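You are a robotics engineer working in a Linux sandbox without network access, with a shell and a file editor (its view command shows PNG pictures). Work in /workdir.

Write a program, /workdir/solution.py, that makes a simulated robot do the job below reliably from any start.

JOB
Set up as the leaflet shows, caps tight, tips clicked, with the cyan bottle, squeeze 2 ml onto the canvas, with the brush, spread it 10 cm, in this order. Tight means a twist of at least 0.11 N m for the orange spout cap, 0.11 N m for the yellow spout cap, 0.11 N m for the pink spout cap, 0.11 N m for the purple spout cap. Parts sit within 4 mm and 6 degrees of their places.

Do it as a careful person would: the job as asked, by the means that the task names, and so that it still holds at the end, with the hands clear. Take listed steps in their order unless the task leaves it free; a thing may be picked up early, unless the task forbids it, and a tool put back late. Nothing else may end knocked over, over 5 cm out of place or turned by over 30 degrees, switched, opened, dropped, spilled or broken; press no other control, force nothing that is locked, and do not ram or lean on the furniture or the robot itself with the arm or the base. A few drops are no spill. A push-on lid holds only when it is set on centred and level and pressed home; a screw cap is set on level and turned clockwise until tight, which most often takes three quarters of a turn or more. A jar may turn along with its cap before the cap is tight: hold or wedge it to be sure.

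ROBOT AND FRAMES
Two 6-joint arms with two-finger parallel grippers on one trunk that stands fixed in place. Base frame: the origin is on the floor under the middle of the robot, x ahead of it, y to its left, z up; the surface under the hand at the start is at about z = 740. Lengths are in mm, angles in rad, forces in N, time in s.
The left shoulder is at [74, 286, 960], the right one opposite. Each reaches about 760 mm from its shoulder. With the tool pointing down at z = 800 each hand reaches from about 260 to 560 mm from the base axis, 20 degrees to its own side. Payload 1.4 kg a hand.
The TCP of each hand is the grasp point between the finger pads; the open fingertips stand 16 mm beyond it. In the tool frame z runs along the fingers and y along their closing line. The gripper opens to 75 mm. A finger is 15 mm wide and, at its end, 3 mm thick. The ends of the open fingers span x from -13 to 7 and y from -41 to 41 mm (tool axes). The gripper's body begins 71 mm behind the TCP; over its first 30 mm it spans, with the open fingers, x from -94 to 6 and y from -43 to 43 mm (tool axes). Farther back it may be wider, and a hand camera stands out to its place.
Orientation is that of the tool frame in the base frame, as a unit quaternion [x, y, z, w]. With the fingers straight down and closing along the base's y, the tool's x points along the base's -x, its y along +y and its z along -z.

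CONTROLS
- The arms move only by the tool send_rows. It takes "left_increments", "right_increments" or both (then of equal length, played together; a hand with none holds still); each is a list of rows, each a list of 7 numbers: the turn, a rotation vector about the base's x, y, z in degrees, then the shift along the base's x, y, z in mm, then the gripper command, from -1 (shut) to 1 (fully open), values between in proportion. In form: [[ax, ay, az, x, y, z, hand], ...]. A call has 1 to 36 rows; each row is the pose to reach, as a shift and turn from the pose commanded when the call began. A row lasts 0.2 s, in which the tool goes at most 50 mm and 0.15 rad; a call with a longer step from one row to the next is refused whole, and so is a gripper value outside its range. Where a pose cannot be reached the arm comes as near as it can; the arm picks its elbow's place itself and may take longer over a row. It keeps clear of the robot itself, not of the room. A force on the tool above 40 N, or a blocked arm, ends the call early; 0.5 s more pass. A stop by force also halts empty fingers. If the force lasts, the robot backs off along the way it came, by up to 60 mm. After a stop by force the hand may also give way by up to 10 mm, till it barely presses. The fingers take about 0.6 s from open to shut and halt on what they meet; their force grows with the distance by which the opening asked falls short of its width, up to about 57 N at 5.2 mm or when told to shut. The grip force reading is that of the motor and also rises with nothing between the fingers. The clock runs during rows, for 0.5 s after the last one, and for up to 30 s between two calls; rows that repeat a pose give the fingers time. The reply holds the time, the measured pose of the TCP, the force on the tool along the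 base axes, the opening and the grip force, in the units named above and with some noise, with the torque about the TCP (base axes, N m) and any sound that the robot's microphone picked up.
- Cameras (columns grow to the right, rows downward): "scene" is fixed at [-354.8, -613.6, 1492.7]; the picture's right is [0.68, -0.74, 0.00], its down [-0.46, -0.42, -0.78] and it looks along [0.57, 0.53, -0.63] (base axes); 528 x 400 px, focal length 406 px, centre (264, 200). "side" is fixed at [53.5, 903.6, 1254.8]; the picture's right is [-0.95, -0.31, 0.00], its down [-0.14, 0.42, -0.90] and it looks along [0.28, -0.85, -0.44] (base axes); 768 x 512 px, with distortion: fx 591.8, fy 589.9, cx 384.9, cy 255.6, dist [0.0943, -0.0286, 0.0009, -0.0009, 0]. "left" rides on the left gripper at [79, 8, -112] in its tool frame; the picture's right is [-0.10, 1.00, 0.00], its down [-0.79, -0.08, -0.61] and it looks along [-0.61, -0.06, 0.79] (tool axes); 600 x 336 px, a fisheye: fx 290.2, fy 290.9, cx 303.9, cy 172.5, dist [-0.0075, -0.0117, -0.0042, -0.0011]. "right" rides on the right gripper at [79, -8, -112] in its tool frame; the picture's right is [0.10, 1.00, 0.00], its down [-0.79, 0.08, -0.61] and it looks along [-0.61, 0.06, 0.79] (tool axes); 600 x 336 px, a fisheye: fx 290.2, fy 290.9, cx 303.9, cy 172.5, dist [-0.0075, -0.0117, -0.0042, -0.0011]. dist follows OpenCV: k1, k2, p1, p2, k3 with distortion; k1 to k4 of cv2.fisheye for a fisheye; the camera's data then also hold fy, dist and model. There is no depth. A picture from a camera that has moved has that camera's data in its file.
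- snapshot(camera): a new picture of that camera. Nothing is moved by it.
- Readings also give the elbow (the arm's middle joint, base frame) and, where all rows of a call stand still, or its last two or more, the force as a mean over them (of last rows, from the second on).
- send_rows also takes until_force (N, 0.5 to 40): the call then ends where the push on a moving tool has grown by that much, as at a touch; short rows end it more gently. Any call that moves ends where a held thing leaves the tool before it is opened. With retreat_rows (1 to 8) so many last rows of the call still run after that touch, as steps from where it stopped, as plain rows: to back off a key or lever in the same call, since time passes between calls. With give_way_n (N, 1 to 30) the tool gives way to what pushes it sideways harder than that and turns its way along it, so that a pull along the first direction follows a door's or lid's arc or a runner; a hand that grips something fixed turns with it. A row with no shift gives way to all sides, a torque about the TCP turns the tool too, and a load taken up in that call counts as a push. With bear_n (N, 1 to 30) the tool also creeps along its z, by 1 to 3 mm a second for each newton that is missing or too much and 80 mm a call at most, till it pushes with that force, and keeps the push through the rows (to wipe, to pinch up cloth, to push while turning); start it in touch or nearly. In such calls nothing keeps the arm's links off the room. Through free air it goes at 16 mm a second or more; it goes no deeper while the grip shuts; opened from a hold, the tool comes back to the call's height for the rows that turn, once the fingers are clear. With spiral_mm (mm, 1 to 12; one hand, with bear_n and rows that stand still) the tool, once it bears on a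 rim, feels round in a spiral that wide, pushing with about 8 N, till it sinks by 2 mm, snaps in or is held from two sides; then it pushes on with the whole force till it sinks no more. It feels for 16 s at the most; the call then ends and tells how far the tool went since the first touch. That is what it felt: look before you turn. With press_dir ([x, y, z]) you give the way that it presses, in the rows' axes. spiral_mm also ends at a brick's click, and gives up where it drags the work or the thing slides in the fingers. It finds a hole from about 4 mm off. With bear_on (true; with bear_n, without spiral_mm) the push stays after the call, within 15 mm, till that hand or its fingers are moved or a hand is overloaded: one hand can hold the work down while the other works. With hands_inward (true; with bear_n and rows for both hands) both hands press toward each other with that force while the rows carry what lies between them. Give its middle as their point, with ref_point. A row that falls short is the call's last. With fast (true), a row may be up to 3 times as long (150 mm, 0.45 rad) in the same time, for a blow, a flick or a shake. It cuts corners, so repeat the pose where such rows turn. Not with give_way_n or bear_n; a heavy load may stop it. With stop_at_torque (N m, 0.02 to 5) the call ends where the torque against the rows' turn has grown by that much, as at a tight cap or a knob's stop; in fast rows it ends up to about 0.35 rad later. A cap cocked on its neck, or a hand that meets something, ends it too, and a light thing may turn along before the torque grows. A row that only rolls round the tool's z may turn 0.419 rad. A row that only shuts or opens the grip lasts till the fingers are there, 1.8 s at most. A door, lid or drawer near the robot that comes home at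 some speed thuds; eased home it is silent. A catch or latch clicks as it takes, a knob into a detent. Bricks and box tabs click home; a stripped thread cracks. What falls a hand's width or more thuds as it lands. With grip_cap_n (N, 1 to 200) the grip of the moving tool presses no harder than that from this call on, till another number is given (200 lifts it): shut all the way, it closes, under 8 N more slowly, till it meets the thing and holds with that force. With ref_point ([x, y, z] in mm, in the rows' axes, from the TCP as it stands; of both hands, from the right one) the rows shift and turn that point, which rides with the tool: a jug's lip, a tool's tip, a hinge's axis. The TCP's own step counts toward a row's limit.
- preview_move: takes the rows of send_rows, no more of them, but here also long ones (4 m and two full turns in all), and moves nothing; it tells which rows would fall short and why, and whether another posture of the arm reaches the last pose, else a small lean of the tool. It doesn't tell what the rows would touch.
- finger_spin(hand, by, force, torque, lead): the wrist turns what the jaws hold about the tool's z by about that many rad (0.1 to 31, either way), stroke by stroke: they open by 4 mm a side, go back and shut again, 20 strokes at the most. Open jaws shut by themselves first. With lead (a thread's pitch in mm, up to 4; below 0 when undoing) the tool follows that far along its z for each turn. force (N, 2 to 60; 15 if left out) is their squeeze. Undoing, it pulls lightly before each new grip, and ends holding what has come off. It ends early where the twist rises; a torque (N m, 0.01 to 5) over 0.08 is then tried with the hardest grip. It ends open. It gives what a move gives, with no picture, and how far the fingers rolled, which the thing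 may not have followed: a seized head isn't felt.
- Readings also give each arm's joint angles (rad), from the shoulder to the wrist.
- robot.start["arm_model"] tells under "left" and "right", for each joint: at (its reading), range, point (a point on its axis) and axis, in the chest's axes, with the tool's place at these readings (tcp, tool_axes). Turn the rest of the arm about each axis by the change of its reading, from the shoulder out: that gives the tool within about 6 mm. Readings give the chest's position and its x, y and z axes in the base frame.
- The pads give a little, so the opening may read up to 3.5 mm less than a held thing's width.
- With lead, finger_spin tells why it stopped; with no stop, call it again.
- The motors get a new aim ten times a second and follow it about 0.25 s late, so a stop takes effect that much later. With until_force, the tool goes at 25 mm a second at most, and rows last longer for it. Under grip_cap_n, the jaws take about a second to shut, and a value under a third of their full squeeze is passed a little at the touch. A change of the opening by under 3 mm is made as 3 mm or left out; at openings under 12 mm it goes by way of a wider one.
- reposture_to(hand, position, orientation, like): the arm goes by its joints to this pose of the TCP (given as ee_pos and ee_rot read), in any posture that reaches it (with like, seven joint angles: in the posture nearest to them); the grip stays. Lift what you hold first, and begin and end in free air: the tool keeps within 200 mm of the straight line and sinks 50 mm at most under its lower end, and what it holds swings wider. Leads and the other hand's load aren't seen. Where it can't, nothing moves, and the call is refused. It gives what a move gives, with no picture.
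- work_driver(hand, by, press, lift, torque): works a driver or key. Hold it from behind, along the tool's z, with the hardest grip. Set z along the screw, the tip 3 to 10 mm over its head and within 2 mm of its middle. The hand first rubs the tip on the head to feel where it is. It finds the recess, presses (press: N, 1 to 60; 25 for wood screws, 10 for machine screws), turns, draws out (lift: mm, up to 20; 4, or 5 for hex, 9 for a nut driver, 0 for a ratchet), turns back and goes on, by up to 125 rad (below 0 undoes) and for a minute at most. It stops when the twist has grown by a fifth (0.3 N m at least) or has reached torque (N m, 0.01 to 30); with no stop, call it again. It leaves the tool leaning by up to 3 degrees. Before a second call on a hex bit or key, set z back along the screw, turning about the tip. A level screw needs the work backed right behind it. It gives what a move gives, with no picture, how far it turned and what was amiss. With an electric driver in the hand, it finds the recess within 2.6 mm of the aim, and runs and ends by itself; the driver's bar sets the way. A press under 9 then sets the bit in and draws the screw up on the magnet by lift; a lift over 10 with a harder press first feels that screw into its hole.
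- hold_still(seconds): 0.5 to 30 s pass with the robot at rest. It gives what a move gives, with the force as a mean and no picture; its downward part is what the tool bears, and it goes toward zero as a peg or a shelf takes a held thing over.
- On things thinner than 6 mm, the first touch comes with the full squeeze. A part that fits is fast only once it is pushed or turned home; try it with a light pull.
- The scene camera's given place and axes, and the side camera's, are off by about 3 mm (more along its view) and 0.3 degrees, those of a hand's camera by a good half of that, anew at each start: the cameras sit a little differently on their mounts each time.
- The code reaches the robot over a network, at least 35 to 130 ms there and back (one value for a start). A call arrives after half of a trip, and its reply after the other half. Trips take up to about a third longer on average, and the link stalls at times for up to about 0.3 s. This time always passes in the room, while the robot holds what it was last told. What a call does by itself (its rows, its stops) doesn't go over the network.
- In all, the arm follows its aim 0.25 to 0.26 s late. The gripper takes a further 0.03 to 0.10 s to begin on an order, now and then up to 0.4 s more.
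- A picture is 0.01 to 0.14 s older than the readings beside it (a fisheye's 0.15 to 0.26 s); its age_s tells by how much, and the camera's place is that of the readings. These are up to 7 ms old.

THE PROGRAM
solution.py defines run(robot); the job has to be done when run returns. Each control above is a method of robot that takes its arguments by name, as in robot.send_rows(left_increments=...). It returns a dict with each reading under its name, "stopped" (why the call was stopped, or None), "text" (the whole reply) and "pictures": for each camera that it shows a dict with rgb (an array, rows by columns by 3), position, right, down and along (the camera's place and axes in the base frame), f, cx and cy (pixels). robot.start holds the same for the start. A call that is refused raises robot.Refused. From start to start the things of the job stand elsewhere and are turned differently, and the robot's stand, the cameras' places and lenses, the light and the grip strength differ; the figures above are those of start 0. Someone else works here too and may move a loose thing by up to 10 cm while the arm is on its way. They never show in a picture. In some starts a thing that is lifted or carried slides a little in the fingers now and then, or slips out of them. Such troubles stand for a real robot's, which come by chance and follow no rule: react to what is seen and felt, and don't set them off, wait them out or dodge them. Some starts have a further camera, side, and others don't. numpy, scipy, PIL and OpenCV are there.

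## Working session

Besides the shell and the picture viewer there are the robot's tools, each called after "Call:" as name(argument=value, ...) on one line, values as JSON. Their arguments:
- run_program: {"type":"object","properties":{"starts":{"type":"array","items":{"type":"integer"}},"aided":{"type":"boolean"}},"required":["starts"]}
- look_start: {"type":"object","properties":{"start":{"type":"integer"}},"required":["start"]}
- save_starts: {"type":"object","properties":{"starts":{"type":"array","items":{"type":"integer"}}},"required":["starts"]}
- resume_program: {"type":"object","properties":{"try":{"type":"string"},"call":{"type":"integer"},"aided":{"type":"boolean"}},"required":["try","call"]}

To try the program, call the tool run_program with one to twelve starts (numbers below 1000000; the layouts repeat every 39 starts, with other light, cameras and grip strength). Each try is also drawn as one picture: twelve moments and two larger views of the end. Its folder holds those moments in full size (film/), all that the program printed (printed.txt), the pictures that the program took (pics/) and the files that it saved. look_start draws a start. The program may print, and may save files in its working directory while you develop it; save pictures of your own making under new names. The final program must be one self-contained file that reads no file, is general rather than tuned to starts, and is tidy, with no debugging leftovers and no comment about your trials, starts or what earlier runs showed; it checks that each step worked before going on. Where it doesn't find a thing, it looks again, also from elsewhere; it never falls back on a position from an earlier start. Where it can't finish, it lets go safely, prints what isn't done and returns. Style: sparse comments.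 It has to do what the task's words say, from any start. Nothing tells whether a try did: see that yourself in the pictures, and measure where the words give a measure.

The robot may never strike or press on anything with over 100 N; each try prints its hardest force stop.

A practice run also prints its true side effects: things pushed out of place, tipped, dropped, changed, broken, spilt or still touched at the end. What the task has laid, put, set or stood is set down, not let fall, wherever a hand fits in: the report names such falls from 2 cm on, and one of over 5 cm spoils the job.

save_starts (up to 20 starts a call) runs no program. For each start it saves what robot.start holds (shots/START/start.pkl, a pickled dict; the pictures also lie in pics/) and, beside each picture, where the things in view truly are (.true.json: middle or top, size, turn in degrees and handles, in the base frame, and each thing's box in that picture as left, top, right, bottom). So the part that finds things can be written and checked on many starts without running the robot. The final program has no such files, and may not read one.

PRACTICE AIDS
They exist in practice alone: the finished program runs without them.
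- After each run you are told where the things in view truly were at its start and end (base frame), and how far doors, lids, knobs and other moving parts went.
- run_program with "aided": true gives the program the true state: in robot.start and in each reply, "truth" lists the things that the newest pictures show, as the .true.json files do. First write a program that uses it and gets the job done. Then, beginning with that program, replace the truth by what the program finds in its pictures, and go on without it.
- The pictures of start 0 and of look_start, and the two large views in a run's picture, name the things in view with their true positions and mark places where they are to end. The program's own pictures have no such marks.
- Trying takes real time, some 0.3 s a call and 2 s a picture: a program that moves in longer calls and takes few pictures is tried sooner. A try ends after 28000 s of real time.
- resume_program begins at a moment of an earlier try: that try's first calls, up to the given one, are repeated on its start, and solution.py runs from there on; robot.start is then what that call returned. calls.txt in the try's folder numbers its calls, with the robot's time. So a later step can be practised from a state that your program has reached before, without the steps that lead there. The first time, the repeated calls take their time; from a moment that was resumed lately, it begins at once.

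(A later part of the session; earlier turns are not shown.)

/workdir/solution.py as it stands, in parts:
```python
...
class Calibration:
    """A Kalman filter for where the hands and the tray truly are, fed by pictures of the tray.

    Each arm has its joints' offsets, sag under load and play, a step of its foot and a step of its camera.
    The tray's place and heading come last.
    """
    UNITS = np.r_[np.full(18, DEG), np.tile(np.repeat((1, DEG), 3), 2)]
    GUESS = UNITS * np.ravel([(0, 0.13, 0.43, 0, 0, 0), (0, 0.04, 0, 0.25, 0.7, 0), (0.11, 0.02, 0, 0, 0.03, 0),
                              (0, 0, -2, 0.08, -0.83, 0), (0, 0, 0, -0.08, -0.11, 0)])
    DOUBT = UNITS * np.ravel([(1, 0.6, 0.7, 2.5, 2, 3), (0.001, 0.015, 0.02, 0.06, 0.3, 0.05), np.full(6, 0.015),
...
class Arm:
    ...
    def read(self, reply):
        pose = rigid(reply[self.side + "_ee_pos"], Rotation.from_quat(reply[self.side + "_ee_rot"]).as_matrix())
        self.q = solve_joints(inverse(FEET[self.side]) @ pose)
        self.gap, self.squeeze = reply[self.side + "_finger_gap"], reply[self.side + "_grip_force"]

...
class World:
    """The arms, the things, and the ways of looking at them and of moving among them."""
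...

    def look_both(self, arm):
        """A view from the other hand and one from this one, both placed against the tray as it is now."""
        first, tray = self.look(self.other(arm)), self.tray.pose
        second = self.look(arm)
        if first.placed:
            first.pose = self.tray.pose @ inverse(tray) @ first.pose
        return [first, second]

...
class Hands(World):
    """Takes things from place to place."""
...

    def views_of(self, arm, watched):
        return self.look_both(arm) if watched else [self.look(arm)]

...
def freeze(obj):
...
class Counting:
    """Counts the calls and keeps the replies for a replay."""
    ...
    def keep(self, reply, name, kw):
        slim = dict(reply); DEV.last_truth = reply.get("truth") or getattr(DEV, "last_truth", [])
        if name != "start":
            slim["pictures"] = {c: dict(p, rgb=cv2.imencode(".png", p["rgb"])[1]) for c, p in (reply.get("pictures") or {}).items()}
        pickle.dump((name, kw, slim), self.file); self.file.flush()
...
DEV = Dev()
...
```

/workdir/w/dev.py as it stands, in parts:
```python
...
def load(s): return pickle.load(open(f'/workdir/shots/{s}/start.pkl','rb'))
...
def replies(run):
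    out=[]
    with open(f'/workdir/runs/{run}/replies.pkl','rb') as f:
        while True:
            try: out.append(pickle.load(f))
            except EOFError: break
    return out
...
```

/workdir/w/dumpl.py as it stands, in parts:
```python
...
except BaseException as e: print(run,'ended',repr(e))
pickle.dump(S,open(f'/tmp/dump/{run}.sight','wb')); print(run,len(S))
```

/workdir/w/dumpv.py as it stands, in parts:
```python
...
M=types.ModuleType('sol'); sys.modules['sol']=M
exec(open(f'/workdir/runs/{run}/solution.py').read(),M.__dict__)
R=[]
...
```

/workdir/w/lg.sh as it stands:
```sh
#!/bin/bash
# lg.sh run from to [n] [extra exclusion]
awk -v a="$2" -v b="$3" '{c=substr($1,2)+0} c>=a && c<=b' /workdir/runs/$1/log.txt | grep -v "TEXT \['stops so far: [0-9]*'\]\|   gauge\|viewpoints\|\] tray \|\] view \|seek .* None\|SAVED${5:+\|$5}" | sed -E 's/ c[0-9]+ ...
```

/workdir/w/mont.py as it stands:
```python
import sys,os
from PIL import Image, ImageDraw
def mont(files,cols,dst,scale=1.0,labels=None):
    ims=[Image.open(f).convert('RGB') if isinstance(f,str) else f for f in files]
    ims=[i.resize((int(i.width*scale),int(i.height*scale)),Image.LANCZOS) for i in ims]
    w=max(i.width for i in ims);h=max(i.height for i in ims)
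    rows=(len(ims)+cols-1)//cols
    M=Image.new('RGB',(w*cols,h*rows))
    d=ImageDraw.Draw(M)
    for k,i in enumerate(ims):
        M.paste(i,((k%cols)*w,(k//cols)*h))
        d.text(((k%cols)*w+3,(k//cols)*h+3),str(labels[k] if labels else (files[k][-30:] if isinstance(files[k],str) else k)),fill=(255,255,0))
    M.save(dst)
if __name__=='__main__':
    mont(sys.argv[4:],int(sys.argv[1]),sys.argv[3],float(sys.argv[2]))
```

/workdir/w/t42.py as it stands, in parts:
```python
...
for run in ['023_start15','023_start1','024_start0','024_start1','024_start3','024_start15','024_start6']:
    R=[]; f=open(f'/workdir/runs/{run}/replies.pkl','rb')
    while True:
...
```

```bash
cd /workdir/w; cat > dumpall.py <<'E'
"""replay a run with its own code and dump the state at every measure / confirm / own_sight / pick"""
import sys,os,pickle,types,cv2
run=sys.argv[1]
M=types.ModuleType('sol'); sys.modules['sol']=M
exec(open(f'/workdir/runs/{run}/solution.py').read(),M.__dict__)
R=[]
with open(f'/workdir/runs/{run}/replies.pkl','rb') as f:
    while True:
        try: R.append(pickle.load(f))
        except EOFError: break
class Replay:
    class Refused(Exception): pass
    def __init__(self): self.start=R[0][2]; self.i=1
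    def __getattr__(self,name):
        if name.startswith('__'): raise AttributeError(name)
        def call(**kw):
            n,k,r=R[self.i]; self.i+=1; assert n==name,(n,name,self.i)
            r=dict(r); r['pictures']={c:dict(p,rgb=cv2.imdecode(p['rgb'],1)) for c,p in r['pictures'].items()}
            return r
        return call
d=f'/tmp/dump/{run}'; os.makedirs(d,exist_ok=True); os.chdir(d)
M.DEV.draw=lambda *a,**k:None; M.Counting.keep=lambda s,r,*a:setattr(M.DEV,'last_truth',r.get('truth') or getattr(M.DEV,'last_truth',[])); M.DEV.save=lambda *a:None
def dump(tag,w,views,*extra):
    cs=[v.cache for v in views]
    for v in views: v.cache={}
    pickle.dump(dict(state=M.freeze((w,views,extra,M.DEV.last_truth)),calls=M.DEV.calls,n=M.DEV.n),open(f'{M.DEV.calls:04d}_{tag}.pkl','wb'))
    for v,c in zip(views,cs): v.cache=c
old=M.Hands.views_of
def views_of(w,arm,watched):
    v=old(w,arm,watched); f=sys._getframe(1); dump(f.f_code.co_name,w,v,arm,f.f_locals.get('carrier') or f.f_locals.get('site'),f.f_locals.get('thing')); return v
M.Hands.views_of=views_of
oldlook=M.World.look
def look(w,arm):
    v=oldlook(w,arm); n=sys._getframe(1).f_code.co_name
    if n not in('views_of','look_both','survey'): dump(n+('H' if arm.held else ''),w,[v],arm,None,sys._getframe(1).f_locals.get('thing'))
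    return v
M.World.look=look
try: M.run(Replay())
except Exception as e: print(run,'ended',repr(e))
E
rm -rf /tmp/dump; (for s in 21 20 17 22 16 24; do OMP_NUM_THREADS=1 python dumpall.py 025_start$s; done > /tmp/d1.txt 2>&1 &) ; (for s in 14 13 18 26 19 25; do OMP_NUM_THREADS=1 python dumpall.py 025_start$s; done > /tmp/d2.txt 2>&1 &); cd ../runs; n(){ grep "^\[$2 .* view " 025_start$1/log.txt | awk '{printf "025_start'$1'/v/%03d.jpg\n",$5}'; }; python ../w/mont.py 2 0.8 /workdir/w/a.png $(n 17 691) $(n 17 701) $(n 22 486) $(n 22 495)
```

```text
(no output)
```

View /workdir/w/a.png

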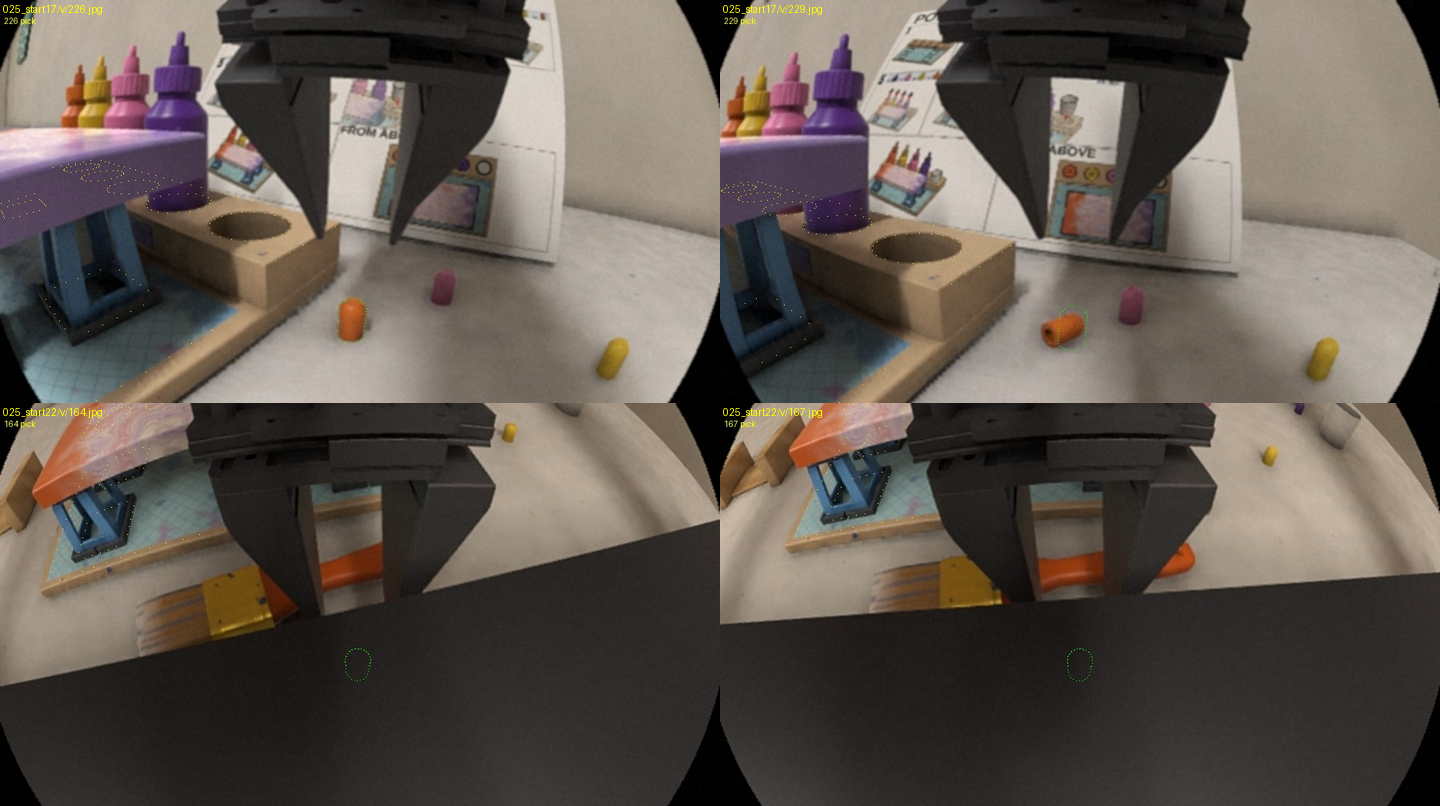

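View /workdir/runs/025_start13/film.png

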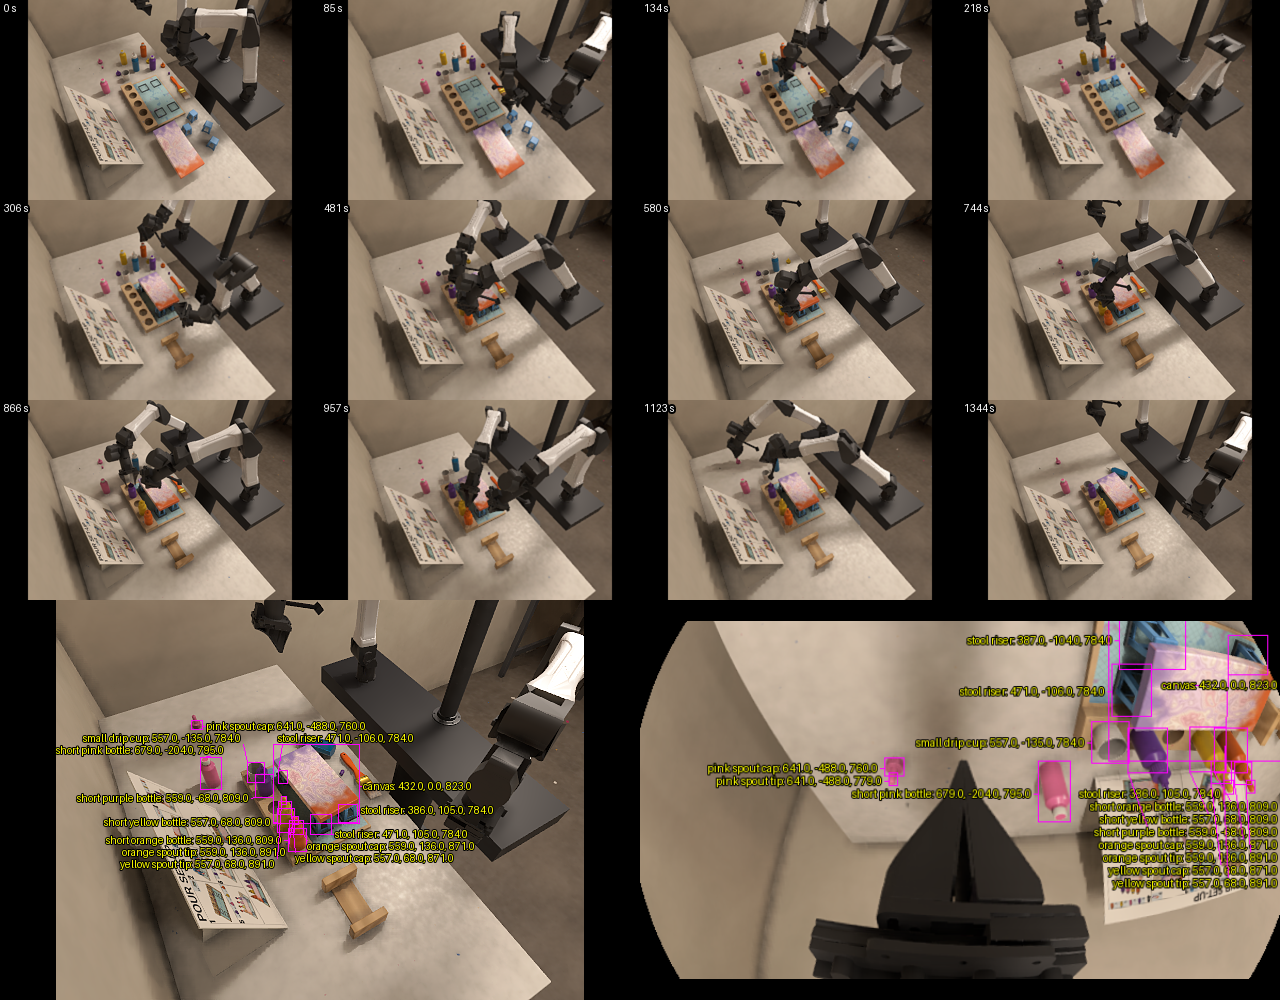

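```bash
cd /workdir/w; ./lg.sh 025_start13 584 600 40 "settle" | cut -c1-200; grep -h "left the tool" ../runs/025_start13/log.txt | tail -1 | cut -c1-300; grep -l "left the tool" ../runs/0*/log.txt
```

```text
[584 t1305] PLACED drip cup 0.76 118.00 [-0.4 0.46 1.72] 1.12 | TRUE [557.0, -135.0, 784.0] yaw -126.0 tilt 0
[584 t1305] STEP squeezing the paint
[584 t1305] painting 1 7.08 1.44 right 31.00 72.00 22.00 9.00
[584 t1305] painting -1 6.86 3.00 right 16.00 -60.00 40.00 56.00
[585 t1314] sent r miss [-0.3 -0.5 -1.2] gap 59.10 gf 0.10 
[586 t1314] refit cyan bottle 1.00 68.00 [-0.96 0.31 0.08 -0. -0. -0. ] [1.11 0.87]
[587 t1319] sent r miss [-0.5 -0.6 -0.4] gap 59.10 gf 0.20 
[588 t1321] sent r miss [ 1.5 0.6 -0.9] gap 59.10 gf 0.10 
[588 t1321] at grasp [-1.16 1.48 0.38] [ 439.85 -291.03 740.5 ]
[589 t1323] sent r miss [-0.6 0.1 -0.6] gap 44.50 gf 6.00 {'grip_cap_n': 2.0} 
[590 t1323] seen [ 1.21 -0.38 -4.98 -0.06 -0.4 0.14]
[591 t1325] sent r miss [4.6 0.6 5. ] gap 44.50 gf 5.50 
[592 t1325] own? cyan bottle 2.49 [-0.8 0.09 0.69 0.04 -2.5 -0.09] [1.07 0.57 0.36 0.56 0.98 0.3 ] 
[592 t1325] both? cyan bottle 0.00 [ 0.41 -0.11 -4.19 -0.03 -2.9 0.06] 
[592 t1325] measured cyan bottle ((1.0), (45.0)) [ 433.41 -290.93 766.62] lean 1.24 
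[593 t1330] sent l miss [-1.2 -3.3 -2. ] gap 9.50 gf 0.10 
[594 t1336] sent r miss [ 61.7 164.8 85.1] gap 44.50 gf 5.80 
[595 t1338] sent r miss [ 92.5 130.4 53. ] gap 33.60 gf 0.10 stopped in row 5 (right hand): the held thing left the tool; the commanded pose is now the measured one
[595 t1338] TEXT ['stops so far: 6', 'stopped in row 5 (right hand): the held thing left the tool; the commanded pose is now the measured one']
[596 t1340] sent r miss [1.3 0.6 0. ] gap 0.00 gf 43.20 
[596 t1340] TROUBLE the cyan bottle slipped from the fingers
[596 t1340] DOSETEST none 30 0.00 inf
[596 t1340] DOSETEST none 15 0.00 inf
[596 t1340] DOSETEST none 30 0.75 inf
[596 t1340] DOSETEST none 50 0.60 inf
[596 t1340] DOSETEST none 0 0.00 inf
[596 t1340] DOSETEST none 40 0.00 inf
[596 t1340] DOSETEST none 60 0.00 inf
[596 t1340] CRASH Traceback (most recent call last):
[596 t1340] STEP spreading it
[597 t1344] sent r miss [-1.7 -3.6 4.3] gap 0.00 gf 43.60 
[595 t1338 c132]   TEXT ['stops so far: 6', 'stopped in row 5 (right hand): the held thing left the tool; the commanded pose is now the measured one']
../runs/021_start5/log.txt
../runs/025_start13/log.txt
../runs/025_start14/log.txt
../runs/025_start18/log.txt
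```

```bash
cd /workdir/w; grep -B6 -A6 "left the tool" ../runs/025_start18/log.txt | grep -v "stops so far: [0-9]*'\]$\|gauge" | cut -c1-230 | head -20; echo; grep -B8 -A3 "left the tool" ../runs/021_start5/log.txt | grep -v "stops so far: [0-9]*'\]$\|gauge" | cut -c1-230 | head; echo; ./lg.sh 025_start17 905 946 50 "settle"; ./lg.sh 025_start16 40 52 20 "settle\|sent"
```

```text
[577 t1350 c129] view 197 right - tray [380.32   7.11   0.71]
[577 t1350 c129]   own? cyan bottle 4.93 [-1.04  0.06  1.21 -0.47 -3.28  0.57] [0.36 1.38 0.56 1.51 0.38 0.3 ] 
[577 t1350 c129]   both? cyan bottle 0.00 [-0.51 -0.11 -1.39 -0.16 -3.33  0.19] 
[577 t1350 c129] measured cyan bottle (np.float64(1.0), np.float64(46.0)) [ 318.73 -464.55  763.17] lean 0.63 
[578 t1354 c129]   sent r lag [  4.   0. -10.   2. -14.   3.] miss [ 1.   0.4 -0.1] gap 42.90 gf 5.80 F [1.0, 0.5, -0.8] T [-0.02, -0.02, 0.05]  stopped in row 11 (right hand): the held thing left the tool; the commanded pose is n
[579 t1356 c129]   sent r lag [ 4.  2. -5.  6. -4.  6.] miss [ 0.9  0.5 -0. ] gap 42.90 gf 5.60 F [0.1, -0.1, 0.4] T [-0.01, -0.01, 0.03]  
[580 t1357 c129]   sent r lag [ 1. 17. 11.  3. 34.  3.] miss [-2.6  4.4 -7.8] gap 42.90 gf 5.10 F [-1.4, 0.6, 4.0] T [-0.08, -0.04, 0.01]  
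[580 t1357 c129] down [ 2.31 -4.86  4.76 -1.56 -0.73 -0.82]
[581 t1358 c129]   sent r lag [-1.  3.  3.  4.  6.  2.] miss [ 0.  -0.5  0. ] gap 57.00 gf 0.10 F [-0.38, -0.04, 1.6] T [-0.02, -0.04, 0.05]  
[582 t1360 c129]   sent r lag [ 4. -8. -1.  5. -5.  3.] miss [0.9 0.5 2. ] gap 57.00 gf 0.10 F [-1.0, -0.1, 0.1] T [0.03, -0.02, 0.04]  
[582 t1360 c129]    viewpoints right False 400 343 [5.65 5.65 5.67] [ 0.13 -0.38 -0.92] 240.59

[115 t306 c54] cap height 97.29
[116 t310 c54]   sent r lag [-11. -15.  21. -81.  20.  24.] miss [ 9.7  0.7 14.2] gap 44.60 gf 0.20 F [-5.2, -0.8, -0.3] T [0.05, -0.07, -0.07]  
[116 t310 c54] SAVED cap call 116
[116 t310 c54]    viewpoints right False 400 328 [5.99 6.14 6.42] [ 0.54  0.01 -0.84] 310.44
[117 t313 c54]   sent r lag [-18. -76.  13.  55. -51.  71.] miss [ -8.  -15.1  29.2] gap 9.20 gf 0.00 F [0.1, -0.2, 0.5] T [0.0, 0.01, -0.03]  stopped in row 11 (right hand): the held thing left the tool; the commanded pose is now
[117 t313 c54]   TEXT ['stops so far: 2', 'stopped in row 11 (right hand): the held thing left the tool; the commanded pose is now the measured one']
[117 t313 c54] TROUBLE the arm was stopped on its way
[117 t313 c54]    viewpoints right False 400 331 [5.17 5.66 5.82] [ 0.54  0.01 -0.84] 310.44
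[118 t314 c54]   sent r lag [-1. -7. -2.  3. -7.  4.] miss [ 0.2 -1.   2.7] gap 9.20 gf 0.10 F [0.8, 0.9, 0.1] T [0.02, 0.01, 0.03]  

[905 t2013] own? cyan bottle 0.91 [-0.31 -0.42 1.25 0.05 -0.37 -0.15] [1.18 0.16 0.35 0.21 1.13 0.3 ] 
[905 t2013] both? cyan bottle 0.01 [ 0.05 -0.12 -5.15 0.05 -3.38 -0.13] 
[905 t2013] measured cyan bottle ((0.97), (46.0)) [ 454.61 -442.41 765.62] lean 0.43 
[906 t2018] sent r miss [ 2.8 -0. 4.5] gap 44.80 gf 4.90 
[907 t2019] sent r miss [-0.4 1.1 -2.9] gap 44.80 gf 4.90 
[907 t2019] down [ 0.45 -0.98 0.01 -0.25 -0.66 -0.21]
[908 t2020] sent r miss [ 0.2 0.7 -2.4] gap 56.80 gf 0.00 
[909 t2022] sent r miss [-0.2 0.2 0.7] gap 56.80 gf 0.00 
[909 t2022] STEP spreading it
[910 t2028] sent r miss [ 0.6 2.7 -3.1] gap 9.50 gf 0.10 
[911 t2028] seek orange tip (0.63, array([ 670.73, -221.33, 739.99]))
[912 t2028] refit orange tip 0.73 32.00 [ 0.05 0. 0. 0. -0. -0. ] [1.44 1.12]
[913 t2035] sent r miss [-4. -2.8 -5.5] gap 33.50 gf 0.10 
[914 t2035] refit brush 0.66 81.00 [ 0.13 -0.92 0.15 -0. 0. 0.44] [0.73 1.08]
[915 t2039] sent r miss [-1.5 -2. -0.2] gap 33.50 gf 0.20 
[916 t2040] sent r miss [-2.5 -2.2 -4.2] gap 33.50 gf 0.10 
[916 t2040] at grasp [-2.63 -2.11 -2.13] [385.35 30.72 740.4 ]
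[917 t2041] sent r miss [-2.8 -2.2 -4.2] gap 21.40 gf 59.10 {'grip_cap_n': 200.0} 
[918 t2041] seen [ 4.86 -0.82 -0.44 -0.2 1.11 -0.19]
[919 t2043] sent r miss [2.3 1.4 5.1] gap 21.40 gf 59.50 
[920 t2048] sent r miss [ 1.6 -0.2 -1.5] gap 21.40 gf 59.30 
[921 t2053] sent l miss [ 2.5 -4.5 -3.8] gap 9.60 gf 0.10 
[923 t2053] own? brush 45.41 [-5.03 0.18 -5.92 0.14 -3.22 0.03] [0.41 0.65 0.81 0.52 0.38 0.22] SLID
[923 t2053] both? brush 0.01 [ 4.55 0.41 4.53 -0.07 3.08 -0.33] 
[923 t2053] measured brush ((0.97), (122.0)) [461.7 -20.5 910.97] lean 18.67 
[924 t2057] sent r miss [0.3 1.4 2.2] gap 21.40 gf 58.80 
[925 t2064] sent r miss [-4.2 -6.8 -3.3] gap 21.40 gf 59.40 
[928 t2066] sent r miss [ 2.9 -2.2 2.4] gap 21.40 gf 59.20 
[929 t2068] sent r miss [ 2.2 1.7 -3.3] gap 21.40 gf 59.30 
[931 t2068] own? brush 3.77 [-0.33 0.48 -0.17 0.18 -1.1 -0.57] [0.42 0.71 0.99 0.66 0.45 0.22] 
[931 t2068] both? brush -0.03 [ 0.45 1.06 2.24 -0.02 -0.57 -0.31] 
[931 t2068] measured brush ((0.91), (127.0)) [462.69 -27.64 908.15] lean 21.20 
[932 t2073] sent r miss [-0.6 -0.3 -1.5] gap 21.40 gf 59.10 
[933 t2080] sent r miss [-3.8 -5.5 -3.1] gap 21.40 gf 59.70 
[936 t2081] sent r miss [ 3.8 -1.6 3.5] gap 21.40 gf 58.70 
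[937 t2086] sent l miss [ 0.5 -2.3 -1.6] gap 9.60 gf 0.00 
[938 t2090] sent r miss [-2.1 -0.2 -3.1] gap 21.40 gf 58.20 
[939 t2090] own? brush 14.86 [ 1.08 0.97 0.66 -0.14 -0.97 -0.84] [0.22 0.73 0.65 0.46 0.29 0.18] 
[939 t2090] both? brush 0.02 [ 4.16 -0.35 -2.65 -0.18 0.08 -0.26] 
[939 t2090] measured brush ((0.93), (59.0)) [390.01 25.59 768.7 ] lean 0.24 
[940 t2094] sent r miss [-0.2 0.4 -0.2] gap 21.40 gf 59.20 
[941 t2095] sent r miss [-4. -2.2 -6.1] gap 21.40 gf 58.70 
[941 t2095] down [ 4.18 2.12 3.26 0.68 -1.05 -0.24]
[942 t2096] sent r miss [-2.8 -1.4 -5.7] gap 32.50 gf 0.00 
[943 t2098] sent r miss [0.6 0.8 3.2] gap 32.50 gf 0.00 
[944 t2103] sent r miss [-0.5 1.7 -2.2] gap 9.00 gf 0.10 
[945 t2103] refit canvas 0.58 58.00 [-1.63 1.46 0.03 0. -0.01 9.36] [1.02 3.88]
[945 t2103] PLACED canvas [-2.28 -0.03 0. 0. 0. 9.4 ] | TRUE [532.0, -34.0, 823.0] yaw -81.0 tilt 0 [534.78 -6.4 ]
[945 t2103] SMEAR 122.29
[946 t2108] sent r miss [ 1.5 -1.3 -0.2] gap 9.00 gf 0.10 
[40 t109] own? riser 0.66 [ 0.47 -0.01 -0.58 0.01 -0.02 -0.15] [0.76 0.18 0.49 0.18 1.46 0.26] 
[40 t109] both? riser 0.00 [ 1.51 0.33 -0.47 -0.14 0.3 -0.01] 
[40 t109] measured riser ((0.78), (162.0)) [452.21 0.76 765.97] lean 4.92 | TRUE [468.0, -5.0, 797.0] yaw -90.0 tilt 5
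[40 t109] lined up [-1.62 0.64 -0.47]
[41 t116] entered 0 [ 0.9 -0.37 -0.31]
[42 t118] down [ 0.27 -0.27 -0.59 -0.19 0.02 -0.13]
[46 t120] PLACED riser 0.77 190.00 [ 0.46 1.21 -0.17] 0.39 | TRUE [470.0, -4.0, 784.0] yaw -90.0 tilt 0
[46 t120] STEP riser 2
[46 t120] plan riser 0.37 left direct 8.00
[48 t126] refit riser 0.10 104.00 [0. 0. 0. 0. 0. 0.] [1.5 1.5]
[48 t126] refit riser 0.85 86.00 [ -5.44 -37.65 0.14 0.03 0.01 3.3 ] [0.38 0.51]
[48 t126] TROUBLE the riser has been moved
[48 t126] plan riser 0.31 left direct 8.00
[50 t128] refit riser 0.92 103.00 [ 0.14 -0.32 -0.06 -0.01 0.01 -0.01] [0.33 0.38]
[52 t134] at grasp [-1.33 -0.09 0.51] | TRUE [277.0, 190.0, 770.0] yaw 127.0 tilt 0 [259.87 195.02 740.22]
```

```bash
cd /workdir/w; ls -la src; wc src/*; cat /tmp/d1.txt /tmp/d2.txt | tail -20; ls /tmp/dump; ps aux | grep python | head
```

```text
total 132
drwxr-xr-x 2 agent agent  4096 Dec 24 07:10 .
drwxr-xr-x 8 agent agent  4096 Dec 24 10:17 ..
-rw-r--r-- 1 agent agent 11060 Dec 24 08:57 a_base.py
-rw-r--r-- 1 agent agent 13644 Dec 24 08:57 b_view.py
-rw-r--r-- 1 agent agent 16201 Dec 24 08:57 c_things.py
-rw-r--r-- 1 agent agent  9682 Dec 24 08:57 d_arm.py
-rw-r--r-- 1 agent agent 22336 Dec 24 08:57 e_world.py
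-rw-r--r-- 1 agent agent 19553 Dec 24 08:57 f_hands.py
-rw-r--r-- 1 agent agent 12269 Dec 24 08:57 g_job.py
-rw-r--r-- 1 agent agent  9429 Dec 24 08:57 h_paint.py
   256   1522  11060 src/a_base.py
   254   1717  13644 src/b_view.py
   286   2020  16201 src/c_things.py
   175   1125   9682 src/d_arm.py
   397   2600  22336 src/e_world.py
   368   2317  19553 src/f_hands.py
   235   1389  12269 src/g_job.py
   176   1084   9429 src/h_paint.py
  2147  13774 114174 total
025_start14
025_start21
agent     9085  0.0  0.0   4320  2596 ?        S    10:18   0:00 grep python
```

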